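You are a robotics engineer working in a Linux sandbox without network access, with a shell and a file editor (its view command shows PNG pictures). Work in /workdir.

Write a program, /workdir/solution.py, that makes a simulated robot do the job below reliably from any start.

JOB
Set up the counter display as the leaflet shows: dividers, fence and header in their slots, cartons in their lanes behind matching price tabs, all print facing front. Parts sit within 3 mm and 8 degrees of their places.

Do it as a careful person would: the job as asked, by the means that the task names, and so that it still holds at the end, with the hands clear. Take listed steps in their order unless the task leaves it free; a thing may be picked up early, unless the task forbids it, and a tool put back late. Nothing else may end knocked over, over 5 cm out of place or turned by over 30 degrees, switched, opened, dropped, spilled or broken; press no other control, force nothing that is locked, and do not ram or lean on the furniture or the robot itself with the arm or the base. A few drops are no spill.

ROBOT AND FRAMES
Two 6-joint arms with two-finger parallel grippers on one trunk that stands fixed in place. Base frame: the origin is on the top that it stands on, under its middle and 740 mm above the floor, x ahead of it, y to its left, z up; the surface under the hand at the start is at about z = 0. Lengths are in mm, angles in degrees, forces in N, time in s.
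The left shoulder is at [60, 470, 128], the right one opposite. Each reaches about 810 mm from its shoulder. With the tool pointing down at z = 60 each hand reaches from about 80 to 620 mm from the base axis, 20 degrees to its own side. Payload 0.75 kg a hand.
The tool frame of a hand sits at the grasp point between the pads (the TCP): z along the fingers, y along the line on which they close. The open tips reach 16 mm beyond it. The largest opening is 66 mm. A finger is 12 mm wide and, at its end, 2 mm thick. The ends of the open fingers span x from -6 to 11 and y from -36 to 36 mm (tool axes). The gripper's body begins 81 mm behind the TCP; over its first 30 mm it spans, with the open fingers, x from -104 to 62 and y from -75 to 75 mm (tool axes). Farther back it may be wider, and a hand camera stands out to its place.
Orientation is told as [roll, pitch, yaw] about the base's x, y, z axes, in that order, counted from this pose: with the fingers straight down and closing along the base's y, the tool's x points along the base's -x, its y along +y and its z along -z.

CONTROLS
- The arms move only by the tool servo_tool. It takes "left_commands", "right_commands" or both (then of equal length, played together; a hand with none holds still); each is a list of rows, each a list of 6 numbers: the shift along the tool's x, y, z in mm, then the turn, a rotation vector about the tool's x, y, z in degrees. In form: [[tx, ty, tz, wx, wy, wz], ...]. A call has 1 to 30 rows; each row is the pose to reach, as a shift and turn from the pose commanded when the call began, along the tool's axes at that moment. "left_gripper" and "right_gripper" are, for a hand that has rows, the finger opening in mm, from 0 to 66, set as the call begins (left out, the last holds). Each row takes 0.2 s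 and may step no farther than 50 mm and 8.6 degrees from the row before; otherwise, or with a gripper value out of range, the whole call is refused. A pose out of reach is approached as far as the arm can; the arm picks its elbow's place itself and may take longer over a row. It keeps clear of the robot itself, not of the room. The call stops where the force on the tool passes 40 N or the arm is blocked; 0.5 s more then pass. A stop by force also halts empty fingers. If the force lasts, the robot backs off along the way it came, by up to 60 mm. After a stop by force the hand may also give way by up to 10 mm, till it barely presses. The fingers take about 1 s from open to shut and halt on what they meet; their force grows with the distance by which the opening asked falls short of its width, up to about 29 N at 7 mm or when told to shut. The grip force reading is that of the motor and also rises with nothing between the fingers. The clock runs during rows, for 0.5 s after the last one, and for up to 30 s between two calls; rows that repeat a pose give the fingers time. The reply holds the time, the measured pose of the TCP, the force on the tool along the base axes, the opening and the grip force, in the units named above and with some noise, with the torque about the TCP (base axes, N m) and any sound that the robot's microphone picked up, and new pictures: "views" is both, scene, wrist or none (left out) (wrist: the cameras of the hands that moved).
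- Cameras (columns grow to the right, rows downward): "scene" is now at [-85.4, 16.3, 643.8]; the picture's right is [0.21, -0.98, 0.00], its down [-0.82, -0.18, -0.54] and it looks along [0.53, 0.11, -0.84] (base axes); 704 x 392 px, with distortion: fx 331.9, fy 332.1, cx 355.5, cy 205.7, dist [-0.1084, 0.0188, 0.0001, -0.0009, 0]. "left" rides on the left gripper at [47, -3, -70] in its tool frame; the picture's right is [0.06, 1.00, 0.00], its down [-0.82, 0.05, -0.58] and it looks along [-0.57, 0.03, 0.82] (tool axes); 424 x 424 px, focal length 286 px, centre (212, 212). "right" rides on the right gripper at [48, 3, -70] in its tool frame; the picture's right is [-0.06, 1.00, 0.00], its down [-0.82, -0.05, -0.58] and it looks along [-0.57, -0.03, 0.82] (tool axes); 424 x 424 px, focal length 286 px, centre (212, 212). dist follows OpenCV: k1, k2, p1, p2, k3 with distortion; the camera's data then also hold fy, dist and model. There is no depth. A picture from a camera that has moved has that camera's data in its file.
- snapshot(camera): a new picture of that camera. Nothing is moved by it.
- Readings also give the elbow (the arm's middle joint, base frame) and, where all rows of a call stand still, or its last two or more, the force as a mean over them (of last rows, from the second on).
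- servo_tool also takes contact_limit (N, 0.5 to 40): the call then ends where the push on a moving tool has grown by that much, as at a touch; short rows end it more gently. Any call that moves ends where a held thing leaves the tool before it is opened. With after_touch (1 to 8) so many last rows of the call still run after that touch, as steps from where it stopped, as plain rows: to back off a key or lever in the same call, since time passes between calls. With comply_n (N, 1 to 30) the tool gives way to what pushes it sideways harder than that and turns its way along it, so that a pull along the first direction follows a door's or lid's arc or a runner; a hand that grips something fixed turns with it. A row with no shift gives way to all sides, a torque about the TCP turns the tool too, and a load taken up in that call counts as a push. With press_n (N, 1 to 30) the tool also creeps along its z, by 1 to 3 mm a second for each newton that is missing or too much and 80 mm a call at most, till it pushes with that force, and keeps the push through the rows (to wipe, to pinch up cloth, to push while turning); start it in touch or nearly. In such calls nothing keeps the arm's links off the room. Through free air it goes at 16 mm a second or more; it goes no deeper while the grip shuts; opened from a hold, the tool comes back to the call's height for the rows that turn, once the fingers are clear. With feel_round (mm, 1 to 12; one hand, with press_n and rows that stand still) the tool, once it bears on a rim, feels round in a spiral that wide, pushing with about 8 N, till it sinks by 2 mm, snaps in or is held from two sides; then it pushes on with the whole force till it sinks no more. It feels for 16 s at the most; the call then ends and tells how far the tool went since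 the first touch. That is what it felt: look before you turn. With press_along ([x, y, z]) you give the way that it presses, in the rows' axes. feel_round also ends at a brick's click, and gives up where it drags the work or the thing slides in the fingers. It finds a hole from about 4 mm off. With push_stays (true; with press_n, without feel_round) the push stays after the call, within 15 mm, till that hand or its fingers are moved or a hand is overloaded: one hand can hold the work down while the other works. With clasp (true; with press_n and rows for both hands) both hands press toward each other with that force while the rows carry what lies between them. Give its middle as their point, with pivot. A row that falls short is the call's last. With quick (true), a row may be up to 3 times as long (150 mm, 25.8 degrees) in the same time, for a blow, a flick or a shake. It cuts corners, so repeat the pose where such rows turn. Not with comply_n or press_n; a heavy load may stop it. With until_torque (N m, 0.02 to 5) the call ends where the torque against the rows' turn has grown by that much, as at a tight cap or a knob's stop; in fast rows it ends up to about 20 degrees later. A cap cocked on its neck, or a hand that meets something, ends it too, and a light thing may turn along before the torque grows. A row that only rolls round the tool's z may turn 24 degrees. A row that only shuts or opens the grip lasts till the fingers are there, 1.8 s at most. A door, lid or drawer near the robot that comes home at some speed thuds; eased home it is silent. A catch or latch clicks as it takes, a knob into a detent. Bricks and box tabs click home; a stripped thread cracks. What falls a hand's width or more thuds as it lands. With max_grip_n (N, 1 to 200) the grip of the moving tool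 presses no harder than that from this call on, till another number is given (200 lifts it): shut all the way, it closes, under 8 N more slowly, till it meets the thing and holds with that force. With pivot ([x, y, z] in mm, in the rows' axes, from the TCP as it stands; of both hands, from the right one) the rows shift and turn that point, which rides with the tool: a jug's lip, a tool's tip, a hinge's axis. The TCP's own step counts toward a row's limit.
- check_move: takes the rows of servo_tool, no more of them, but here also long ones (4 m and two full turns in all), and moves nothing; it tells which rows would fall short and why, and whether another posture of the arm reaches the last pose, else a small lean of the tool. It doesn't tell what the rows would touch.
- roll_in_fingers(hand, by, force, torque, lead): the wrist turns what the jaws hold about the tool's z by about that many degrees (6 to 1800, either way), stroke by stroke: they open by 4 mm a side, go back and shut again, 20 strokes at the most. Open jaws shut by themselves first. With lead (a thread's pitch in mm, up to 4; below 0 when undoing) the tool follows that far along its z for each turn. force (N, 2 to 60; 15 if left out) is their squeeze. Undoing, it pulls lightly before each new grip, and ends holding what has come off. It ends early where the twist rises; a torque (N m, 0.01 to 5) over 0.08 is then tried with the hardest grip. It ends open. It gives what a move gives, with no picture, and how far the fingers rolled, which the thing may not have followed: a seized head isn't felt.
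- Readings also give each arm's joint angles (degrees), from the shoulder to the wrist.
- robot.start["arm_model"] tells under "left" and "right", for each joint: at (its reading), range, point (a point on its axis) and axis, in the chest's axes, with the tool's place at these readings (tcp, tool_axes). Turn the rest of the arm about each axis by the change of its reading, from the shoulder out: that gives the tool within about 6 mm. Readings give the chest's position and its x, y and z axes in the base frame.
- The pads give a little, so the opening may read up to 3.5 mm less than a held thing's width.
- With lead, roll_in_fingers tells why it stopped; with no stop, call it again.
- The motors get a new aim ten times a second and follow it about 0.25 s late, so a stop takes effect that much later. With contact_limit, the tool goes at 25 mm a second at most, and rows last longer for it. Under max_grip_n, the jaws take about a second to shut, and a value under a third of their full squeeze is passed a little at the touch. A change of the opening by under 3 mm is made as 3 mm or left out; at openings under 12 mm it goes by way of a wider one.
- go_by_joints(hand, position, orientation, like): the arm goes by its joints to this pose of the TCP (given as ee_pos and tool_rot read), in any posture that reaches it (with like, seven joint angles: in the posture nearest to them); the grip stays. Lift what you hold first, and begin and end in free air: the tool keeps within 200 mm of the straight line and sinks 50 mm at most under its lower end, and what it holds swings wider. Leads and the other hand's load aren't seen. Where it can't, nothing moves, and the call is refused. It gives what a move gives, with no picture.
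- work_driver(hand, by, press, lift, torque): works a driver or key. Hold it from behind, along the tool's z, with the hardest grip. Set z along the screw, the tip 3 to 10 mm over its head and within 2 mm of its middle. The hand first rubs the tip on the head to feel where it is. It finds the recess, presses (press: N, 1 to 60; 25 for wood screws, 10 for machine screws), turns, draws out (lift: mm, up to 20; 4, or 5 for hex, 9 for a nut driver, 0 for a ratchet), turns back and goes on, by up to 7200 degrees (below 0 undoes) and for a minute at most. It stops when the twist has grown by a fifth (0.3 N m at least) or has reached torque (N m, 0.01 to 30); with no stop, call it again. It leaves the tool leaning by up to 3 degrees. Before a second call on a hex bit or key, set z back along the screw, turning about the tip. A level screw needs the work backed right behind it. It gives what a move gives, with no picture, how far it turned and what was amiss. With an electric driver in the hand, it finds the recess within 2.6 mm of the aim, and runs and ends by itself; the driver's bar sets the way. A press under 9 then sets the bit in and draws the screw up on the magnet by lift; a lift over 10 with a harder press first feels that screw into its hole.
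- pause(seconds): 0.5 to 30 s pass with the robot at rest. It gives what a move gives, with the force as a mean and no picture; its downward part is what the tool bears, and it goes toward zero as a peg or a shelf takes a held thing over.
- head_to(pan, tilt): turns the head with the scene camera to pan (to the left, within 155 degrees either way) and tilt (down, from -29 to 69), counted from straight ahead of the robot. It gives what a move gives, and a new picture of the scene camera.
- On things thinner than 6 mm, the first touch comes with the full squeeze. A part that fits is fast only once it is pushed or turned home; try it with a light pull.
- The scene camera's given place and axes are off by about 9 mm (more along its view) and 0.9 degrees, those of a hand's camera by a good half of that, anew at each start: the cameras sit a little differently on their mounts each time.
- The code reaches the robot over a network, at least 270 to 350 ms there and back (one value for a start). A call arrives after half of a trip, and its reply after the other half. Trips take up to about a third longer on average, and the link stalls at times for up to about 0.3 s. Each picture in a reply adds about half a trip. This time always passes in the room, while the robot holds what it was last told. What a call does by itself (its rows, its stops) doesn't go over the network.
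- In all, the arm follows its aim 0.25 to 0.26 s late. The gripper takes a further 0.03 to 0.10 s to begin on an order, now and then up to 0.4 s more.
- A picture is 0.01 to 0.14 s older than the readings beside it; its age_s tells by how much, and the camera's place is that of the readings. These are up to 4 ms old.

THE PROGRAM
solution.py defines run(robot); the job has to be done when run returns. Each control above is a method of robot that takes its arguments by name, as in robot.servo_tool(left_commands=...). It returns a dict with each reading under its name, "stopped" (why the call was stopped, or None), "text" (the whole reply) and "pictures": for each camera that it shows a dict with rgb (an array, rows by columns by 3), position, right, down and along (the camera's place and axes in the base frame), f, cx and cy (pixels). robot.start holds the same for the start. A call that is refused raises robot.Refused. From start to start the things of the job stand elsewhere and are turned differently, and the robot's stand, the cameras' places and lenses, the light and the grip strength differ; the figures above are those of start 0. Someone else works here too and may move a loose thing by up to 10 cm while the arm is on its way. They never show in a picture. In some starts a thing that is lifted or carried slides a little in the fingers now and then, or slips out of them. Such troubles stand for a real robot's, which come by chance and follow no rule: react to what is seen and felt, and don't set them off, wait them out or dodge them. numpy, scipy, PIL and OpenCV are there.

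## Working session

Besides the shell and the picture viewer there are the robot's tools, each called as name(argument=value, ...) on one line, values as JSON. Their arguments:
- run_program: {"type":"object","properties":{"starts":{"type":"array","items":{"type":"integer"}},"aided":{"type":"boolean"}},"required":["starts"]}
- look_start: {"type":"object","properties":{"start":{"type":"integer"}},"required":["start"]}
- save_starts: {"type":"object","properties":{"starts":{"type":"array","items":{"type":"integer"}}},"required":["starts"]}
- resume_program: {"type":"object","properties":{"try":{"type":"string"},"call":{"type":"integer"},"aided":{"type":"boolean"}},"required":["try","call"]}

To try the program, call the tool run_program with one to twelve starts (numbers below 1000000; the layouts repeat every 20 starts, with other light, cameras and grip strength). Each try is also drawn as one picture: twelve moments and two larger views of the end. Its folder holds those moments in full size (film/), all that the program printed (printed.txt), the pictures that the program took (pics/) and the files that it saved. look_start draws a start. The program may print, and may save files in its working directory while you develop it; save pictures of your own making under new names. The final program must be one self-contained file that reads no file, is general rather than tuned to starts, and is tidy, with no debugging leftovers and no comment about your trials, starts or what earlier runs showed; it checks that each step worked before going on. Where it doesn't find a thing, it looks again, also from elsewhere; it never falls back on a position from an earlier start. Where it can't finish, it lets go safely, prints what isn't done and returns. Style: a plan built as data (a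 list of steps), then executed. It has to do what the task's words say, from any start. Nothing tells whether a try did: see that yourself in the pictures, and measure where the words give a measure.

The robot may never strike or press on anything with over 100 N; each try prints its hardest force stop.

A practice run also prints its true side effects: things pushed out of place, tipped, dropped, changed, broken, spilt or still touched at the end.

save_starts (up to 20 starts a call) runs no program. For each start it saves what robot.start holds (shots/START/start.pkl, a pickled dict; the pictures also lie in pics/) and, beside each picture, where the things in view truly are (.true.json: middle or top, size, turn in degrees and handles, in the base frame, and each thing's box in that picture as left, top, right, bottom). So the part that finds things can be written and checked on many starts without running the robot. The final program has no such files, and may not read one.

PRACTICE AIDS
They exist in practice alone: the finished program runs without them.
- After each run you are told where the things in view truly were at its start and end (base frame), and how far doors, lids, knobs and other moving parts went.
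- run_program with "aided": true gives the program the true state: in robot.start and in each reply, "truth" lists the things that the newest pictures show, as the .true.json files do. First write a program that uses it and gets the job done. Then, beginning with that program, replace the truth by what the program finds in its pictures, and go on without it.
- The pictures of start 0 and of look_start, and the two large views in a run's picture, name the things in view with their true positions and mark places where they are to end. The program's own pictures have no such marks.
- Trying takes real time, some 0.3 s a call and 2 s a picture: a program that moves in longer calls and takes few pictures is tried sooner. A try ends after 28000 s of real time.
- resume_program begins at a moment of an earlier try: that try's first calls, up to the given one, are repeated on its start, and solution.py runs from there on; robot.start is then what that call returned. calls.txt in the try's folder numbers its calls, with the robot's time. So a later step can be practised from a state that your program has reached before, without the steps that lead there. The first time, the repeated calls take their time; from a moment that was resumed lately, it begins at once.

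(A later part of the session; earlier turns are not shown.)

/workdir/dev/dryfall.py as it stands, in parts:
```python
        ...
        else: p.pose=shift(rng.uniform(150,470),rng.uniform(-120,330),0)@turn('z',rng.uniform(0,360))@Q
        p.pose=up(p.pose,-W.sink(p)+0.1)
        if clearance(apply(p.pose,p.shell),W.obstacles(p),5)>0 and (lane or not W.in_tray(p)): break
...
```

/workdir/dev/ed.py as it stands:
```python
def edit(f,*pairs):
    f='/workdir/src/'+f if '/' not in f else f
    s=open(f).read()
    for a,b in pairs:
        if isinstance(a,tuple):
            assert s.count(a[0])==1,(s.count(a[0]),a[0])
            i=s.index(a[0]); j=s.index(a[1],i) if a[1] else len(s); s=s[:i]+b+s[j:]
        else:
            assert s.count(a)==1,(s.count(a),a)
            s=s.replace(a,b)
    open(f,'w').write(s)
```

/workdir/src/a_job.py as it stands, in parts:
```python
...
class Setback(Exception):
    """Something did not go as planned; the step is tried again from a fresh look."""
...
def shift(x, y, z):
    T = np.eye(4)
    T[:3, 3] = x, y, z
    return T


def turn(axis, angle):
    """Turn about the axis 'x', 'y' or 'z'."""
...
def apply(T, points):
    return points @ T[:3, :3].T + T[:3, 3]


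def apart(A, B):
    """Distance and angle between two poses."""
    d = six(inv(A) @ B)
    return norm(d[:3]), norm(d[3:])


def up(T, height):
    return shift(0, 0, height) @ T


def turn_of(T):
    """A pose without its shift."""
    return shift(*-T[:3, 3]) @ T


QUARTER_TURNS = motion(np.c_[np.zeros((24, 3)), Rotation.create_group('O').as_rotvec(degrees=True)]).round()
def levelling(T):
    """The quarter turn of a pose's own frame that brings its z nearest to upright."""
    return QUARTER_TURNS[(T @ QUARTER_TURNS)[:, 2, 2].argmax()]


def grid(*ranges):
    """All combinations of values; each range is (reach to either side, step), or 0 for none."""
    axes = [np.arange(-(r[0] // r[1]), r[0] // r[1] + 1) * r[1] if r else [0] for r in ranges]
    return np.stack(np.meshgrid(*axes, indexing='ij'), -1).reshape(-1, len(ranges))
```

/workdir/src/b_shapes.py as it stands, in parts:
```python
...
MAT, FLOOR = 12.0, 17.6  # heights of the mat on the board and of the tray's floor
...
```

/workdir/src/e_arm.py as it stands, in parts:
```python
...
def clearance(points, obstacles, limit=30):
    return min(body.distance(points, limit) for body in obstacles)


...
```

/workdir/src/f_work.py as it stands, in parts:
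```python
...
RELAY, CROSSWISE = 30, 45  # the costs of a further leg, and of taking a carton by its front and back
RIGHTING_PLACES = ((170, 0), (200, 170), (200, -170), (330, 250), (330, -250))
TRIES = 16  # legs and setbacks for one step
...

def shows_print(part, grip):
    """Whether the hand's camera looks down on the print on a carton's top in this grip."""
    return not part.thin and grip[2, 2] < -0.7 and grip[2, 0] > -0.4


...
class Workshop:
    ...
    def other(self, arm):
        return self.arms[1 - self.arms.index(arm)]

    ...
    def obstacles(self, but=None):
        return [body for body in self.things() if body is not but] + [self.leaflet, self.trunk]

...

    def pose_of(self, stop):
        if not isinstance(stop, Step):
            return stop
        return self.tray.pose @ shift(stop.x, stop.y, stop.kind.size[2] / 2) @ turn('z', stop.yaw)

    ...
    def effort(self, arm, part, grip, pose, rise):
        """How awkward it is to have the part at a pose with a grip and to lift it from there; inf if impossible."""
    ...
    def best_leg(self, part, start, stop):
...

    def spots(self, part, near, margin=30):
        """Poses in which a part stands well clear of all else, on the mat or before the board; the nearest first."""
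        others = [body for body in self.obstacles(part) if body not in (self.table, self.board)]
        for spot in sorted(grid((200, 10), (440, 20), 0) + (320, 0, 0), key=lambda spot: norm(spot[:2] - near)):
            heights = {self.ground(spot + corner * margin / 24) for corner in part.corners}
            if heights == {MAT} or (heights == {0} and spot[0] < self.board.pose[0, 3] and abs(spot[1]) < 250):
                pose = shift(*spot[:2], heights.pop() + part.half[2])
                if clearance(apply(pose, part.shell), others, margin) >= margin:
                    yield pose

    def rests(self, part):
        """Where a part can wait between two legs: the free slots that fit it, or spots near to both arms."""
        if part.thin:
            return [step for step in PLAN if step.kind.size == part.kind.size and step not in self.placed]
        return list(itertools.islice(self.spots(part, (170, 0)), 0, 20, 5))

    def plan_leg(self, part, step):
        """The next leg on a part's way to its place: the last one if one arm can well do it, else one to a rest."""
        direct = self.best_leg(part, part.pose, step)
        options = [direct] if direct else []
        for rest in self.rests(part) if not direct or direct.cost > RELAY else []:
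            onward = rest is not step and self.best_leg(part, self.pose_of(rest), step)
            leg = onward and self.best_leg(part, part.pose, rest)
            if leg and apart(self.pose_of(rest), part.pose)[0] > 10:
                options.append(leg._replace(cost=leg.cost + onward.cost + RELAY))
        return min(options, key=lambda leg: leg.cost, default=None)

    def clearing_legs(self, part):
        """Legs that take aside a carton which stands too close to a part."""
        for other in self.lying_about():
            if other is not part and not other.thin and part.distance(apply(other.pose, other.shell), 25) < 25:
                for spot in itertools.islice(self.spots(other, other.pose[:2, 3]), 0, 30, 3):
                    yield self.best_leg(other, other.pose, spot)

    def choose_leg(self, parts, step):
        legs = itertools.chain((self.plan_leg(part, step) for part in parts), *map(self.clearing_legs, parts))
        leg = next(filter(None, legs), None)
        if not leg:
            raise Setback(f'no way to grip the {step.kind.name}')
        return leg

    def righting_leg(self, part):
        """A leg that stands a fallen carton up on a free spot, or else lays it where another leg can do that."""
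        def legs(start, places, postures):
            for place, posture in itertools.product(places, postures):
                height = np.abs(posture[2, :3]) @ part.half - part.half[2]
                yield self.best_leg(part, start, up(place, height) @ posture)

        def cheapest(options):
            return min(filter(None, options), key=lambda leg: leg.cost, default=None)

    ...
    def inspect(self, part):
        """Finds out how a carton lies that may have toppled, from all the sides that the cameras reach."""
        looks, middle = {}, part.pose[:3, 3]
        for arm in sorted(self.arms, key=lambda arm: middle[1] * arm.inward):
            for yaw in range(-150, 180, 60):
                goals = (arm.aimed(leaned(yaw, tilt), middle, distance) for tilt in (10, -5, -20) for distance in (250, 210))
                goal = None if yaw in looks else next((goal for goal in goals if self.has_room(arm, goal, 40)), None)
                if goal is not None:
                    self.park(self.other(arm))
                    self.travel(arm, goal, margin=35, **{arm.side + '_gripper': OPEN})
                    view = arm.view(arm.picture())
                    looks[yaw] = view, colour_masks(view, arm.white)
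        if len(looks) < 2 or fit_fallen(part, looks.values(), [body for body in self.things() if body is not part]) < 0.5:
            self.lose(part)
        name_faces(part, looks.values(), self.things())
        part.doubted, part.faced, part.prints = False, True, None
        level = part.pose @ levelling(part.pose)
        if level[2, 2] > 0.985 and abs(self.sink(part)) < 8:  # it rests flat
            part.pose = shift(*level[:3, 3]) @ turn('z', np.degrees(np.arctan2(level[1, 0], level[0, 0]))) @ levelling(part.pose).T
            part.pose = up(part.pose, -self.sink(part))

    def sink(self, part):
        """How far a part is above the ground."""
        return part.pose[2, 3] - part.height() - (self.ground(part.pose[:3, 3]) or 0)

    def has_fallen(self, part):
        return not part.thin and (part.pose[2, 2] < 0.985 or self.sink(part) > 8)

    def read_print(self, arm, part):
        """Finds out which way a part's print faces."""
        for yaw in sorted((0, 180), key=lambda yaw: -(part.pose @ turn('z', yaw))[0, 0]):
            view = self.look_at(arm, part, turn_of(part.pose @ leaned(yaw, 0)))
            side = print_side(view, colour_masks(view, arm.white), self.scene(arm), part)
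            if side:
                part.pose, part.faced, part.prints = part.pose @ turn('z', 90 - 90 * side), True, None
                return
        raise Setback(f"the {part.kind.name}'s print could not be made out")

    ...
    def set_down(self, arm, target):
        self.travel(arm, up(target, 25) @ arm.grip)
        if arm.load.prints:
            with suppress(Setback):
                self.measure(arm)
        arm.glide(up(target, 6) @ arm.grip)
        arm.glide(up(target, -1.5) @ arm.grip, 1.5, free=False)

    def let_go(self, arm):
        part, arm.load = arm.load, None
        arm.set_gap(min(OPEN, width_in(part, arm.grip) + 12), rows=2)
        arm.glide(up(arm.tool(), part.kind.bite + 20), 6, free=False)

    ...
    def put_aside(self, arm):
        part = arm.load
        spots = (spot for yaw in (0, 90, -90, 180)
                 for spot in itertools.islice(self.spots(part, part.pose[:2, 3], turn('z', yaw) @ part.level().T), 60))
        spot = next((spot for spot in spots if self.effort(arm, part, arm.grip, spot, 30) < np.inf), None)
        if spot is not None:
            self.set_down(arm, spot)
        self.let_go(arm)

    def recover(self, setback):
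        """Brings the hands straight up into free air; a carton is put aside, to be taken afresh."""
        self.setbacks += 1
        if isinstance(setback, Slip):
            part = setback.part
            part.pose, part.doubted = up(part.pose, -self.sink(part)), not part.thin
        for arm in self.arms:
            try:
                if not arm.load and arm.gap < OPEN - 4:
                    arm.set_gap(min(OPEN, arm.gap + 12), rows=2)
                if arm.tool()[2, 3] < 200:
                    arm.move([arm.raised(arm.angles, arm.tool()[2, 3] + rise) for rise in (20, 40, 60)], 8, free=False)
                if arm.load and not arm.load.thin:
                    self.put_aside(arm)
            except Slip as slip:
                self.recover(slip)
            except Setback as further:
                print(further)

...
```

```bash
cd /workdir/dev; python - <<'E'
from ed import edit
edit('f_work.py',
("""    def pose_of(self, stop):""","""    def resting(self, part, spot, turned=np.eye(4)):
        \"\"\"The pose in which a part, turned as given, touches the ground at a spot.\"\"\"
        ground = self.ground(np.r_[spot[:2], 0]) or 0
        return shift(*spot[:2], ground + np.abs(turned[2, :3]) @ part.half) @ turn_of(turned)

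    def pose_of(self, stop):"""),
(("    def spots(self, part, near","    def rests(self"),'''    def spots(self, part, near, margin=30):
        """Where a part can stand clear of all else, on the mat or before the board; the nearest first."""
        others = [body for body in self.obstacles(part) if body not in (self.table, self.board)]
        for spot in sorted(grid((200, 10), (440, 20), 0) + (320, 0, 0), key=lambda spot: norm(spot[:2] - near)):
            heights = {self.ground(spot + corner * margin / 24) for corner in part.corners}
            if heights == {MAT} or (heights == {0} and spot[0] < self.board.pose[0, 3] and abs(spot[1]) < 250):
                if clearance(apply(self.resting(part, spot), part.shell), others, margin) >= margin:
                    yield spot

'''),
("        return list(itertools.islice(self.spots(part, (170, 0)), 0, 20, 5))","        return [self.resting(part, spot) for spot in itertools.islice(self.spots(part, (170, 0)), 0, 20, 5)]"),
("yield self.best_leg(other, other.pose, spot)","yield self.best_leg(other, other.pose, self.resting(other, spot))"),
(("        def legs(start, places, postures):","        if not leg:\n            raise Setback(f'no way to grip the fallen"),'''        def legs(start, spots, postures):
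            return filter(None, (self.best_leg(part, start, self.resting(part, spot, posture))
                                 for spot in spots for posture in postures))

        def with_onward(leg):
            onward = cheapest(legs(leg.stop, [leg.stop[:3, 3]], upright))
            return leg._replace(cost=leg.cost + (onward.cost if onward else 500))

        free = [spot for near in RIGHTING_SPOTS for spot in itertools.islice(self.spots(part, near, 50), 1)]
        upright, lying, overturned = (QUARTER_TURNS[QUARTER_TURNS[:, 2, 2] == z] for z in (1, 0, -1))
        leg = (cheapest(legs(part.pose, free, upright)) or cheapest(map(with_onward, legs(part.pose, free, lying)))
               or cheapest(legs(part.pose, free, overturned)))
'''),
("RIGHTING_PLACES = ","RIGHTING_SPOTS = "),
("        return min(options, key=lambda leg: leg.cost, default=None)\n","        return cheapest(options)\n"),
("def shows_print(","def cheapest(legs):\n    return min(legs, key=lambda leg: leg.cost, default=None)\n\n\ndef shows_print("),
(("        level = part.pose @ levelling(part.pose)\n","    def read_print"),'''        level = part.pose @ levelling(part.pose)
        flat = turn('z', np.degrees(np.arctan2(level[1, 0], level[0, 0]))) @ levelling(part.pose).T
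        flat = self.resting(part, part.pose[:3, 3], flat)
        if max(apart(part.pose, flat)) < 9:
            part.pose = flat

    def has_fallen(self, part):
        upright = self.resting(part, part.pose[:3, 3])
        return not part.thin and (part.pose[2, 2] < 0.985 or part.pose[2, 3] > upright[2, 3] + 8)

'''),
(("        spots = (spot for yaw in (0, 90, -90, 180)","    def recover"),'''        poses = (self.resting(part, spot, turn('z', yaw) @ levelling(part.pose).T)
                 for spot in self.spots(part, part.pose[:2, 3]) for yaw in (0, 90, -90, 180))
        pose = next((pose for pose in poses if self.effort(arm, part, arm.grip, pose, 30) < np.inf), None)
        if pose is not None:
            self.set_down(arm, pose)
        self.let_go(arm)

'''),
("part.pose, part.doubted = up(part.pose, -self.sink(part)), not part.thin","part.pose, part.doubted = self.resting(part, part.pose[:3, 3], part.pose), not part.thin"),
)
edit('/workdir/dev/dryfall.py',("p.pose=up(p.pose,-W.sink(p)+0.1)","p.pose=up(W.resting(p,p.pose[:3,3],p.pose),0.1)"))
E
(python dryfall.py 1 12 > /tmp/d1 2>&1 &  python dryfall.py 2 12 > /tmp/d2 2>&1; wait); cat /tmp/d1 /tmp/d2 | cut -c1-220
```

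```text
L13 tea   [159. 219.  20.] top [-0.2  1.   0. ] | tea l y-0 t-0 c42 [160. 160.] ! no clear way for the left arm | tea l y-0 t-0 c43 [160. 160.] | tea l y-90 t-52 c21 [160. 160.] ! no clear way for the left armno clear wa
 -> ok 17s
L13 tea  lane [355.   5.  45.] top [-1.  0.  0.] | tea l y90 t-52 c39 [160. 160.] ! no clear way for the left arm | tea l y90 t-52 c23 [160. 160.] -> ok 3s
L13 peg   [233. 258.  39.] top [ 0.1 -1.   0. ] | peg l y-90 t-52 c32 [160. 160.] -> ok 1s
L12 peg  lane [306. -42.  47.] top [ 0.  0. -1.] | peg r y90 t-38 c96 [ 160. -240.] | peg r y90 t-52 c21 [ 160. -180.] -> ok 6s
L3 tea  lane [323.   8.  37.] top [1. 0. 0.] | tea r y-0 t0 c60 [ 160. -180.] | tea r y-90 t-52 c21 [ 160. -180.] -> ok 8s
L3 peg  lane [344. -45.  47.] top [ 0.  0. -1.] | peg l y0 t-38 c126 [160. 160.] ! no clear way for the left arm | peg r y-90 t-38 c98 [ 160. -180.] ! no clear way for the right arm | peg r y-90 t-38 c98 [ 160. -180.] ! 
L12 tea  lane [371. -42.  37.] top [1. 0. 0.] | tea l y-180 t-0 c61 [160. 160.] ! no clear way for the left arm | tea l y-180 t-0 c60 [160. 160.] ! no clear way for the left arm | tea l y-180 t-0 c60 [160. 160.] ! no cle
L13 tea   [207.  58.  39.] top [-0.  1.  0.] | tea l y-90 t-52 c34 [160. 160.] -> ok 1s
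L13 stra lane [356.   5.  47.] top [1. 0. 0.] | str l y-0 t0 c61 [330. 240.] | str l y-180 t52 c57 [330. 240.] -> ok 6s
L12 tea   [213. 328.  20.] top [ 1. -0.  0.] | tea l y-0 t-52 c80 [160. 160.] -> ok 1s
L13 stra  [296. 144.  60.] top [ 0.  0. -1.] | str l y-90 t-38 c84 [330. 240.] | str l y-90 t-52 c12 [ 130. -240.] -> ok 6s
L13 tea   [250. 140.  39.] top [ 1.  -0.2  0. ] | tea l y-90 t45 c65 [160. 240.] -> ok 1s
L12 stra  [460. 187.  60.] top [ 0.  0. -1.] | str l y-180 t-38 c80 [330. 240.] | str l y-0 t52 c57 [330. 240.] -> ok 5s
L13 stra  [435. 229.  32.] top [-0.4  0.9  0. ] | str l y90 t90 c12 [330. 240.] | str l y-90 t-52 c12 [ 130. -240.] -> ok 7s
L13 tea   [422. 170.  39.] top [ 0.8 -0.6  0. ] | tea l y90 t-90 c21 [160. 160.] | tea l y90 t-52 c21 [160. 160.] ! no clear way for the left arm | tea l y90 t-52 c25 [160. 160.] -> ok 10s
L12 peg   [372.  33.  32.] top [-1.  -0.1  0. ] | peg l y-180 t-52 c85 [160. 160.] ! no clear way for the left arm | peg l y-180 t-52 c66 [160. 160.] ! no clear way for the left arm | peg l y-180 t-52 c66 [160. 160.] ! n
L0 stra  [311. 302.  42.] top [1. 0. 0.] | str l y-0 t0 c35 [280. 200.] | str l y90 t52 c13 [280. 200.] -> ok 10s
L0 tea  lane [279.   5.  45.] top [ 0. -1.  0.] ! no way to grip the fallen tea light carton ! no way to grip the fallen tea light carton ! no way to grip the fallen tea light carton ! no way to grip the fallen tea light
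L12 tea  lane [306. -95.  47.] top [ 0.  0. -1.] | tea r y-90 t-38 c96 [ 160. -240.] | tea r y-90 t-52 c21 [ 160. -180.] -> ok 8s
L12 stra  [267. 116.  60.] top [ 0.  0. -1.] | str l y0 t-38 c80 [330. 240.] | str l y-180 t52 c57 [330. 240.] -> ok 6s
L12 stra  [273.  81.  60.] top [ 0.  0. -1.] | str r y0 t-38 c83 [330. 240.] | str l y-180 t52 c57 [330. 240.] -> ok 6s
L12 peg   [216.  -4.  41.] top [ 0.  0. -1.] | peg l y90 t45 c113 [160. 160.] | peg l y-90 t-52 c25 [160. 160.] -> ok 6s
L12 tea  lane [343. -42.  45.] top [1. 0. 0.] | tea r y90 t-90 c38 [ 160. -180.] | tea r y90 t-52 c21 [ 160. -180.] ! no clear way for the right arm | tea r y90 t-52 c39 [ 160. -180.] -> ok 10s
L12 tea  lane [326. -42.  45.] top [1. 0. 0.] | tea r y90 t-90 c38 [ 160. -180.] | tea r y90 t-52 c21 [ 160. -180.] ! no clear way for the right arm | tea r y90 t-52 c39 [ 160. -180.] -> ok 10s
```

```bash
cd /workdir; ls; wc -l src/*; cat src/a_job.py; cat build.sh
```

```text
build.sh
dev
pics
runs
shots
solution.py
src
start0
  130 src/a_job.py
  137 src/b_shapes.py
  223 src/c_vision.py
  225 src/d_find.py
  281 src/e_arm.py
  693 src/f_work.py
   81 src/z_dev.py
 1770 total
"""Sets up the counter display that the leaflet shows, with two arms.

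Everything in the room is modelled as boxes. The head camera finds the tray and the loose parts; each arm then
learns its own errors from pictures of the tray. A part is looked at closely before it is gripped, measured again
in the hand over its place while the other hand's camera watches, eased in by feel, and checked when it stands free.

Lengths are in mm and angles in degrees. A pose is a 4 x 4 matrix, in the base frame unless said otherwise.
"""
import itertools
from collections import Counter, namedtuple
from contextlib import suppress
from functools import cached_property, lru_cache

import cv2
import numpy as np
from numpy.linalg import inv, norm
from scipy import ndimage
from scipy.spatial.transform import Rotation

# ------------------------------------------------------------------------------------------------------- the job

# A part's own frame is in its middle; its print faces -x and z is up. Bite is how far down the fingers take it.
Kind = namedtuple('Kind', 'name size colour bite')
DIVIDER = Kind('divider', (3, 143, 36), 'white', 22)
FENCE = Kind('fence', (3, 196, 36), 'red', 18)
HEADER = Kind('header', (3, 196, 140), 'yellow', 27)
ORANGE_TAB = Kind('orange tab', (3, 38, 32), 'orange', 16)
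TEAL_TAB = Kind('teal tab', (3, 38, 32), 'teal', 16)
PURPLE_TAB = Kind('purple tab', (3, 38, 32), 'purple', 16)
PEGS = Kind('peg carton', (39, 54, 58), 'orange', 17)
STRAWS = Kind('straw carton', (59, 39, 95), 'teal', 24)
LIGHTS = Kind('tea light carton', (39, 54, 58), 'purple', 17)

# A step puts one part at x, y and yaw in the tray's frame. Its gates are the rims that the part has to pass on
# the way down: the rim's height over the tray's floor, and how far along x the part keeps off its place there.
Step = namedtuple('Step', 'kind x y yaw gates')
COMB, FENCE_POST, HEADER_POST, CLIP, LANE, ROW = 13.7, 20.0, 40.0, 12.7, 36.0, 58.0
# The cartons at the ends of a lane go in first and close to its ends, which leaves the last one the most room.
ROW_OF_THREE = ((41.2, ((LANE, -6),)), (-41.2, ((LANE, 6),)), (0, ((ROW, 0), (LANE, 0))))
PLAN = [
    *[Step(DIVIDER, 0, y, 90, ((COMB, 0),)) for y in (82.5, 22.5, -22.5, -82.5)],
    Step(FENCE, -81.25, 0, 0, ((FENCE_POST, 0),)),
    Step(PURPLE_TAB, -103.3, -52.5, 0, ((CLIP, 0),)),
    Step(TEAL_TAB, -103.3, 0, 0, ((CLIP, 0),)),
    Step(ORANGE_TAB, -103.3, 52.5, 0, ((CLIP, 0),)),
    *[Step(LIGHTS, x, -52.5, 0, gates) for x, gates in ROW_OF_THREE],
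    *[Step(PEGS, x, 52.5, 0, gates) for x, gates in ROW_OF_THREE],
    Step(STRAWS, 31.2, 0, 0, ((ROW, -6), (LANE, -6))),
    Step(STRAWS, -29.8, 0, 0, ((STRAWS.size[2], -7), (LANE, -5), (COMB, 0))),
    Step(HEADER, 82.3, 0, 0, ((HEADER_POST, 0),)),
]


class Setback(Exception):
    """Something did not go as planned; the step is tried again from a fresh look."""


class Slip(Setback):
    """A part has left the fingers."""

    def __init__(self, part):
        super().__init__(f'the {part.kind.name} slipped out of the fingers')
        self.part = part


# --------------------------------------------------------------------------------------------------------- poses

def shift(x, y, z):
    T = np.eye(4)
    T[:3, 3] = x, y, z
    return T


def turn(axis, angle):
    """Turn about the axis 'x', 'y' or 'z'."""
    i, j = {'x': (1, 2), 'y': (2, 0), 'z': (0, 1)}[axis]
    T = np.eye(4)
    T[i, i] = T[j, j] = np.cos(np.radians(angle))
    T[j, i] = np.sin(np.radians(angle))
    T[i, j] = -T[j, i]
    return T


def motion(numbers):
    """The pose for a shift and a rotation vector, or the poses for rows of them."""
    numbers = np.asarray(numbers, float)
    T = np.tile(np.eye(4), numbers.shape[:-1] + (1, 1))
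    T[..., :3, 3] = numbers[..., :3]
    T[..., :3, :3] = Rotation.from_rotvec(numbers[..., 3:], degrees=True).as_matrix()
    return T


def six(T):
    """Shift and rotation vector of a pose."""
    return np.r_[T[:3, 3], Rotation.from_matrix(T[:3, :3]).as_rotvec(degrees=True)]


def apply(T, points):
    return points @ T[:3, :3].T + T[:3, 3]


def apart(A, B):
    """Distance and angle between two poses."""
    d = six(inv(A) @ B)
    return norm(d[:3]), norm(d[3:])


def up(T, height):
    return shift(0, 0, height) @ T


def turn_of(T):
    """A pose without its shift."""
    return shift(*-T[:3, 3]) @ T


QUARTER_TURNS = motion(np.c_[np.zeros((24, 3)), Rotation.create_group('O').as_rotvec(degrees=True)]).round()


def levelling(T):
    """The quarter turn of a pose's own frame that brings its z nearest to upright."""
    return QUARTER_TURNS[(T @ QUARTER_TURNS)[:, 2, 2].argmax()]


def grid(*ranges):
    """All combinations of values; each range is (reach to either side, step), or 0 for none."""
    axes = [np.arange(-(r[0] // r[1]), r[0] // r[1] + 1) * r[1] if r else [0] for r in ranges]
    return np.stack(np.meshgrid(*axes, indexing='ij'), -1).reshape(-1, len(ranges))


#!/bin/bash
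# build.sh [final] [extra python]
cd /workdir
if [ "$1" = final ]; then cat src/[a-y]_*.py > solution.py; else cat src/[a-z]_*.py > solution.py; echo "$1" >> solution.py; fi
python -c "import ast;ast.parse(open('solution.py').read())" && wc -l solution.py
```

```bash
cd /workdir; sed -n 1,420p src/f_work.py
```

```text
# ---------------------------------------------------------------------------------------------------------- work

# A leg carries a part with one arm and one grip (the tool's pose in the part's frame) to a stop: a step of the plan,
# or a pose in which the part waits.
Leg = namedtuple('Leg', 'part arm grip stop cost')
SURVEY_ORDER = (HEADER, STRAWS, PEGS, LIGHTS, FENCE, DIVIDER, TEAL_TAB, PURPLE_TAB, ORANGE_TAB)
CARTON_GRIP = 6  # N
RELAY, CROSSWISE = 30, 45  # the costs of a further leg, and of taking a carton by its front and back
RIGHTING_SPOTS = ((170, 0), (200, 170), (200, -170), (330, 250), (330, -250))
TRIES = 16  # legs and setbacks for one step
# By how much a thin part is aimed off its slot, across and along, in one try after the other.
NUDGES = ((0, 0), (0, 0), (1, 0), (-1, 0), (0, -1.5), (0, 1.5), (1, -1.5), (-1, 1.5), (1, 1.5), (-1, -1.5))
ROBOT_BOXES = [(-160, 45, -45, 45, 0, 700, 'black'), (-40, 140, 390, 550, 0, 160, 'black'),
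               (-40, 140, -550, -390, 0, 160, 'black')]


def leaned(yaw, tilt):
    """The tool pointing down, turned by yaw, with its fingers swung by tilt away from its camera."""
    return turn('z', yaw) @ turn('y', -tilt) @ DOWN


def grips(part, pose):
    """The ways to take a part by the face that is on top in a pose, each with its cost."""
    level = levelling(pose)
    top = part.half @ np.abs(level[:3, 2])
    yaws = {90: 0, -90: 0} if part.thin else {0: 0, 180: 0, 90: CROSSWISE, -90: CROSSWISE}
    for yaw, tilt, sign in itertools.product(yaws, (0, 10, 20, 30, 38, 45, 52), (1, -1)):
        turned = leaned(yaw, sign * tilt)
        tips = apply(turned, np.array([(-3, 0, 16), (9, 0, 16)]))
        middle = apply(turned, np.array([3, 0, 8]))
        height = top - part.kind.bite - tips[:, 2].min()
        yield level @ shift(-middle[0], -middle[1], height) @ turned, yaws[yaw] + 0.3 * tilt + 2 * max(0, tilt - 38)


def cheapest(legs):
    return min(legs, key=lambda leg: leg.cost, default=None)


def shows_print(part, grip):
    """Whether the hand's camera looks down on the print on a carton's top in this grip."""
    return not part.thin and grip[2, 2] < -0.7 and grip[2, 0] > -0.4


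def backed(tool, distance):
    """A pose above a tool's, as straight above as it can be without a shift along the line on which it closes."""
    way = (0, 0, 1) - tool[:3, 1] * tool[2, 1]
    return shift(*distance * way / norm(way)) @ tool


class Workshop:
    """What is known of the room, and the work that the two arms do in it."""

    def __init__(self, robot):
        self.robot = robot
        self.arms = [Arm(robot, side) for side in ('left', 'right')]
        somewhere = shift(330, 0, FLOOR)
        self.tray, self.board, self.table, self.leaflet = (
            Body(boxes, somewhere) for boxes in (tray_boxes(), BOARD_BOXES, TABLE_BOXES, LEAFLET_BOXES))
        self.trunk = Body(ROBOT_BOXES, np.eye(4))
        self.racks, self.loose, self.placed = [], [], {}
        self.head_pose, self.head_white = None, None
        self.ready = False
        self.leg = None  # the one under way
        self.setbacks = 0  # in the present step

    def other(self, arm):
        return self.arms[1 - self.arms.index(arm)]

    def things(self):
        return [self.table, self.board, self.tray, *self.racks, *self.loose, *self.placed.values()]

    def obstacles(self, but=None):
        return [body for body in self.things() if body is not but] + [self.leaflet, self.trunk]

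    def scene(self, arm):
        """All that an arm's camera may see."""
        return self.things() + self.other(arm).bodies()

    def ground(self, point):
        """Height of what lies under a point; None outside the work area."""
        x, y, _ = apply(inv(self.tray.pose), point)
        if not (-330 < x < BOARD[1] + 45 and -600 < y < 600):
            return None
        if -112 < x < 92 and abs(y) < 108:
            return FLOOR
        return MAT if BOARD[0] < x < BOARD[1] and BOARD[2] < y < BOARD[3] else 0

    def resting(self, part, spot, turned=np.eye(4)):
        """The pose in which a part, turned as given, touches the ground at a spot."""
        ground = self.ground(np.r_[spot[:2], 0]) or 0
        return shift(*spot[:2], ground + np.abs(turned[2, :3]) @ part.half) @ turn_of(turned)

    def pose_of(self, stop):
        if not isinstance(stop, Step):
            return stop
        return self.tray.pose @ shift(stop.x, stop.y, stop.kind.size[2] / 2) @ turn('z', stop.yaw)

    def tray_in(self, view, doubt, ranges=None):
        """Where a view shows the tray, and how well."""
        tray = Body(tray_boxes(), self.tray.pose)
        bodies = [tray if body is self.tray else body for body in self.things()]
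        fit = fit_body(tray, [view], bodies, tray.pose, (doubt, doubt, 0.01, 0.01, 0.01, doubt / 2), ranges)
        return tray.pose, fit

    def move_tray(self, pose):
        """Takes note that the tray has slid, with all that stands in it."""
        x, y, _, _, _, yaw = six(inv(self.tray.pose) @ pose)
        change = self.tray.pose @ shift(x, y, 0) @ turn('z', yaw) @ inv(self.tray.pose)
        for body in [self.tray, *self.placed.values(), *filter(self.in_tray, self.lying_about())]:
            body.pose = motion(six(change @ body.pose))

    def in_tray(self, part):
        return self.ground(part.pose[:3, 3]) == FLOOR

    def lying_about(self, kind=None):
        """The loose parts that no hand holds."""
        return [part for part in self.loose if kind in (None, part.kind) and all(arm.load is not part for arm in self.arms)]

    def travel(self, arm, goal, **options):
        arm.travel(goal, self.obstacles(arm.load) + self.other(arm).bodies(), **options)

    def has_room(self, arm, goal, margin, more=()):
        """Whether the open hand reaches a pose and keeps clear of everything there."""
        angles = arm.solve(goal)
        return angles is not None and clearance(arm.points(angles, OPEN), [*self.obstacles(), *more], margin) >= margin

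    def park(self, arm):
        goal = shift(260, -420 * arm.inward, 240) @ DOWN
        if apart(arm.tool(), goal)[0] > 30:
            self.travel(arm, goal, least=-20)

    # Getting to know the room

    def prepare(self):
        for arm in self.arms:
            high = arm.raised(arm.angles, max(240, arm.reading[2, 3]))
            arm.move([high, arm.solve(shift(260, -420 * arm.inward, 240) @ DOWN)], 40, ease=True,
                     **{arm.side + '_gripper': OPEN})
        self.find_tray()
        self.look_around()
        for arm in self.arms:
            self.calibrate(arm)
            self.park(arm)
        self.ready = True

    def find_tray(self):
        x, _, z = self.robot.start['pictures']['scene']['position']
        tilt = np.degrees(np.arctan2(z, 330 - x))
        furniture = [self.table, self.board, self.tray]
        for pan, more in ((0, 0), (0, 8), (20, 0), (-20, 0)):
            picture = self.robot.head_to(pan=pan, tilt=float(min(tilt + more, 68)))['pictures']['scene']
            view, middle = View(picture, camera_pose(picture)), shift(330, 0, FLOOR)
            for body in furniture:
                body.pose = middle
            move = search([view], lambda seen: seen.edges(furniture, [self.tray], 4), middle,
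                          ((200, 6), (280, 6), 0, 0, 0, (24, 4)))
            for body in furniture + [self.leaflet]:
                body.pose = move @ middle
            if fit_camera(view, furniture, [self.tray], view.pose, (9, 9, 12, 1, 1, 1)).share > 0.6:
                self.head_pose, self.head_white = view.pose, self.white_in(view)
                return
        raise Setback('the tray was not found')

    def white_in(self, view):
        return np.median(view.read(view.image, view.project(apply(self.tray.pose, grid((45, 5), (70, 5), 0)))[0]), 0)

    def look_around(self):
        """Clears the head camera's view, and brings what is known up to date with its picture."""
        for arm in sorted(self.arms, key=lambda arm: arm.tool()[1, 3] * arm.inward):
            self.park(arm)
        view = View(self.robot.snapshot(camera='scene')['pictures']['scene'], self.head_pose)
        for arm in self.arms:
            hide(view, arm.bodies() + [arm.load] * bool(arm.load), 6)
        pose, fit = self.tray_in(view, 3)
        if fit.share < 0.45:
            far, wide = self.tray_in(view, 50, ((110, 4), (110, 4), 0, 0, 0, (20, 4)))
            pose, fit = (far, wide) if wide.share > fit.share + 0.2 else (pose, fit)
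        if fit.share > 0.45 and max(apart(pose, self.tray.pose)) > 3:
            self.move_tray(pose)
        self.survey(view, self.head_white, anew=True)

    def lacking(self, kind):
        known = self.loose + list(self.placed.values())
        return sum(step.kind is kind for step in PLAN) - sum(part.kind is kind for part in known)

    def forget(self, part):
        self.loose.remove(part)
        if part.rack:
            self.racks.remove(part.rack)

    def survey(self, view, white, anew=False):
        """Adds the loose parts that a view shows and that aren't known; anew, it also doubts the known ones."""
        masks = colour_masks(view, white)
        mat = np.array([(x, y, MAT - FLOOR) for x in BOARD[:2] for y in BOARD[2:]]) * (0.98, 0.98, 1)
        masks['white'] &= outline(view, apply(self.board.pose, mat))
        masks['white'] &= ~outline(view, apply(self.tray.pose, self.tray.shell), 2)
        for kind in SURVEY_ORDER:
            doubted = [part for part in self.lying_about(kind) if anew and not self.in_tray(part)]
            known = [part for part in self.loose + list(self.placed.values())
                     if part not in doubted and kind.colour in (part.kind.colour, 'white')]
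            count = self.lacking(kind) + len(doubted)
            found = find_parts(view, masks, kind, known, self.ground, count)
            new = [part for part in found if all(apart(part.pose, old.pose)[0] > 10 for old in doubted)]
            unseen = {old: absence(view, masks, self.things(), old) * (kind is not DIVIDER) for old in doubted
                      if all(apart(part.pose, old.pose)[0] > 10 for part in found)}
            for old in sorted(unseen, key=unseen.get, reverse=True):
                if unseen[old] > 0.35 or len(new) > self.lacking(kind):
                    self.forget(old)
            for part in new[:self.lacking(kind)]:
                self.add(part, view)

    def add(self, part, view):
        if part.kind is DIVIDER and part.pose[1, 0] < 0:
            part.pose = part.pose @ turn('z', 180)
        self.loose.append(part)
        part.doubted = self.ready and not part.thin
        if max(part.kind.size) > 50:
            fit_body(part, [view], self.things(), part.pose, (5, 5, 0.01, 0.01, 0.01, 6))
        if part.thin:
            part.rack = Body(rack_boxes(part), part.pose)
            self.racks.append(part.rack)

    def calibrate(self, arm):
        """Learns an arm's errors from pictures of the tray taken in many postures."""
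        postures = ((60, 0, 0, 250), (90, 15, 0, 220), (115, 0, 10, 230), (75, -18, 0, 210), (45, 28, 0, 230),
                    (30, 0, -15, 200), (0, 12, -20, 230), (-20, -5, -10, 220), (55, 5, 20, 190))
        shots = []
        for yaw, tilt, roll, distance in postures:
            turned = turn('z', yaw * arm.inward) @ turn('x', -roll * arm.inward) @ leaned(0, tilt)
            for aside in (25, 60, 95):
                goal = arm.aimed(turned, apply(self.tray.pose, np.array([-10, -aside * arm.inward, 0])), distance)
                if self.has_room(arm, goal, 35):
                    self.travel(arm, goal, margin=35)
                    shots.append((arm.picture(), arm.angles))
                    break
        arm.mount = fit_mount([picture for picture, _ in shots], arm.gap, arm.mount)
        for picture, angles in shots + shots:
            if any(angles is sighting[0] for sighting in arm.sightings):
                continue
            view = arm.view(picture, angles)
            wide = 4 if arm.sightings else 12
            ranges = (0, 0, (2 * wide, wide), (wide, 0.65), (wide, 0.65), (0.7 * wide, 2.7))
            fit = fit_camera(view, self.things(), [self.tray], view.pose @ inv(arm.mount), (20, 20, 20, 6, 6, 6), ranges)
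            if fit.share > 0.5:
                arm.learn(angles, view.pose @ inv(arm.mount), fit.information)
                arm.white = self.white_in(view) if arm.white is None else arm.white
        if len(arm.sightings) < 3:
            raise Setback(f'the {arm.side} camera could not make out the tray')

    def sight(self, arm):
        """A view of an arm's camera near the tray; it corrects the arm's model or, at rest, the tray's pose."""
        view = arm.view(arm.picture())
        hide(view, self.other(arm).bodies(), 2)
        expected = view.pose
        fit = fit_camera(view, self.things(), [self.tray], arm.tool(), (1.2, 1.2, 1.2, 0.3, 0.3, 0.3))
        if fit.share < 0.4 or fit.count < 25:
            view.pose = expected
        elif np.abs(arm.angles - arm.sightings[-1][0]).max() < 0.1:
            view.pose = expected
            self.move_tray(self.tray_in(view, 1)[0])
        else:
            arm.learn(arm.angles, view.pose @ inv(arm.mount), fit.information)
        return view

    # Planning

    def effort(self, arm, part, grip, pose, rise):
        """How awkward it is to have the part at a pose with a grip and to lift it from there; inf if impossible."""
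        low, high = arm.solve(pose @ grip), arm.solve(up(pose @ grip, rise))
        if low is None or high is None:
            return np.inf
        room = clearance(arm.points(low, min(OPEN, width_in(part, grip) + 10)), self.obstacles(part), 10)
        if room < 0.5:
            return np.inf
        return 2 * (10 - room) + 0.8 * max(0, 55 - high[2]) + 0.3 * max(0, abs(low[5]) - 110) + 0.3 * max(0, low[2] - 135)

    def best_leg(self, part, start, stop):
        best = Leg(part, None, None, stop, np.inf)
        end = self.pose_of(stop)
        for (grip, cost), arm in itertools.product(grips(part, start), self.arms):
            if (end @ grip)[2, 2] > -0.6 or isinstance(stop, Step) and not (part.thin or shows_print(part, grip)):
                continue
            for pose, rise in ((end, 60), (start, 50)):
                cost += self.effort(arm, part, grip, pose, rise) if cost < best.cost else 0
            if cost < best.cost:
                best = Leg(part, arm, grip, stop, cost)
        return best if best.arm else None

    def spots(self, part, near, margin=30):
        """Where a part can stand clear of all else, on the mat or before the board; the nearest first."""
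        others = [body for body in self.obstacles(part) if body not in (self.table, self.board)]
        for spot in sorted(grid((200, 10), (440, 20), 0) + (320, 0, 0), key=lambda spot: norm(spot[:2] - near)):
            heights = {self.ground(spot + corner * margin / 24) for corner in part.corners}
            if heights == {MAT} or (heights == {0} and spot[0] < self.board.pose[0, 3] and abs(spot[1]) < 250):
                if clearance(apply(self.resting(part, spot), part.shell), others, margin) >= margin:
                    yield spot

    def rests(self, part):
        """Where a part can wait between two legs: the free slots that fit it, or spots near to both arms."""
        if part.thin:
            return [step for step in PLAN if step.kind.size == part.kind.size and step not in self.placed]
        return [self.resting(part, spot) for spot in itertools.islice(self.spots(part, (170, 0)), 0, 20, 5)]

    def plan_leg(self, part, step):
        """The next leg on a part's way to its place: the last one if one arm can well do it, else one to a rest."""
        direct = self.best_leg(part, part.pose, step)
        options = [direct] if direct else []
        for rest in self.rests(part) if not direct or direct.cost > RELAY else []:
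            onward = rest is not step and self.best_leg(part, self.pose_of(rest), step)
            leg = onward and self.best_leg(part, part.pose, rest)
            if leg and apart(self.pose_of(rest), part.pose)[0] > 10:
                options.append(leg._replace(cost=leg.cost + onward.cost + RELAY))
        return cheapest(options)

    def clearing_legs(self, part):
        """Legs that take aside a carton which stands too close to a part."""
        for other in self.lying_about():
            if other is not part and not other.thin and part.distance(apply(other.pose, other.shell), 25) < 25:
                for spot in itertools.islice(self.spots(other, other.pose[:2, 3]), 0, 30, 3):
                    yield self.best_leg(other, other.pose, self.resting(other, spot))

    def choose_leg(self, parts, step):
        legs = itertools.chain((self.plan_leg(part, step) for part in parts), *map(self.clearing_legs, parts))
        leg = next(filter(None, legs), None)
        if not leg:
            raise Setback(f'no way to grip the {step.kind.name}')
        return leg

    def righting_leg(self, part):
        """A leg that stands a fallen carton up on a free spot, or else lays it where another leg can do that."""
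        def legs(start, spots, postures):
            return filter(None, (self.best_leg(part, start, self.resting(part, spot, posture))
                                 for spot in spots for posture in postures))

        def with_onward(leg):
            onward = cheapest(legs(leg.stop, [leg.stop[:3, 3]], upright))
            return leg._replace(cost=leg.cost + (onward.cost if onward else 500))

        free = [spot for near in RIGHTING_SPOTS for spot in itertools.islice(self.spots(part, near, 50), 1)]
        upright, lying, overturned = (QUARTER_TURNS[QUARTER_TURNS[:, 2, 2] == z] for z in (1, 0, -1))
        leg = (cheapest(legs(part.pose, free, upright)) or cheapest(map(with_onward, legs(part.pose, free, lying)))
               or cheapest(legs(part.pose, free, overturned)))
        if not leg:
            raise Setback(f'no way to grip the fallen {part.kind.name}')
        return leg

    # Taking a part

    def locate(self, part, view, arm, sigma, ranges=None):
        """Corrects a loose part's pose by a view, and tells whether the view shows it well enough for that."""
        before, frame = part.pose, part.pose @ levelling(part.pose)
        if part.prints:
            fit = fit_print(part, view, frame, sigma, [r and (r[0], 2.5 * r[1]) for r in ranges or (0,) * 6])
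        else:
            fit = fit_body(part, [view], self.scene(arm), frame, sigma, ranges)
        seen = fit.share > (0.4 if ranges else 0.33) and fit.count >= 15
        part.pose = part.pose if seen else before
        if part.rack:
            part.rack.pose = part.pose
        return seen

    def lose(self, part):
        """Gives up a part's pose; the next look around finds it anew."""
        self.forget(part)
        raise Setback(f'the {part.kind.name} is not where it was')

    def look_at(self, arm, part, turned):
        """Goes to where a camera has a good view of a part, and corrects the part's pose by it."""
        self.park(self.other(arm))
        top = part.pose[:3, 3] + (0, 0, max(part.height() - 12, 0))
        nearest = max(150, 1.15 * max(part.kind.size[:2]))
        goals = (arm.aimed(turned @ turn('y', -lean) @ turn('x', roll), top, nearest + more)
                 for lean in (0, -12, 12, -24, 24, -36, -48) for more in (0, 30, 60, 100, -20)
                 for roll in ((18, -18) if part.thin else (0,)))
        goals = list(itertools.islice((goal for goal in goals if self.has_room(arm, goal, 20)), 3))
        if not goals:
            raise Setback(f'no view of the {part.kind.name}')
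        self.travel(arm, goals[self.setbacks % len(goals)], **{arm.side + '_gripper': OPEN})
        view = arm.view(arm.picture())
        spin = (3, 1) if max(part.kind.size) > 100 else (40, 4)
        sigma = (10, 10, 0.5, 0.5, 2.5 if part.thin else 0.5, 10)  # a thin part leans in its slot
        if not self.locate(part, view, arm, sigma, ((12, 1.2), (12, 1.2), 0, 0, 0, spin)):
            self.lose(part)
        return view

    def inspect(self, part):
        """Finds out how a carton lies that may have toppled, from all the sides that the cameras reach."""
        looks, middle = {}, part.pose[:3, 3]
        for arm in sorted(self.arms, key=lambda arm: middle[1] * arm.inward):
            for yaw in range(-150, 180, 60):
                goals = (arm.aimed(leaned(yaw, tilt), middle, distance) for tilt in (10, -5, -20) for distance in (250, 210))
                goal = None if yaw in looks else next((goal for goal in goals if self.has_room(arm, goal, 40)), None)
                if goal is not None:
                    self.park(self.other(arm))
                    self.travel(arm, goal, margin=35, **{arm.side + '_gripper': OPEN})
                    view = arm.view(arm.picture())
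                    looks[yaw] = view, colour_masks(view, arm.white)
        if len(looks) < 2 or fit_fallen(part, looks.values(), [body for body in self.things() if body is not part]) < 0.5:
            self.lose(part)
        name_faces(part, looks.values(), self.things())
        part.doubted, part.faced, part.prints = False, True, None
        level = part.pose @ levelling(part.pose)
        flat = turn('z', np.degrees(np.arctan2(level[1, 0], level[0, 0]))) @ levelling(part.pose).T
        flat = self.resting(part, part.pose[:3, 3], flat)
        if max(apart(part.pose, flat)) < 9:
            part.pose = flat

    def has_fallen(self, part):
        upright = self.resting(part, part.pose[:3, 3])
        return not part.thin and (part.pose[2, 2] < 0.985 or part.pose[2, 3] > upright[2, 3] + 8)

    def read_print(self, arm, part):
        """Finds out which way a part's print faces."""
        for yaw in sorted((0, 180), key=lambda yaw: -(part.pose @ turn('z', yaw))[0, 0]):
            view = self.look_at(arm, part, turn_of(part.pose @ leaned(yaw, 0)))
            side = print_side(view, colour_masks(view, arm.white), self.scene(arm), part)
            if side:
                part.pose, part.faced, part.prints = part.pose @ turn('z', 90 - 90 * side), True, None
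                return
        raise Setback(f"the {part.kind.name}'s print could not be made out")
```

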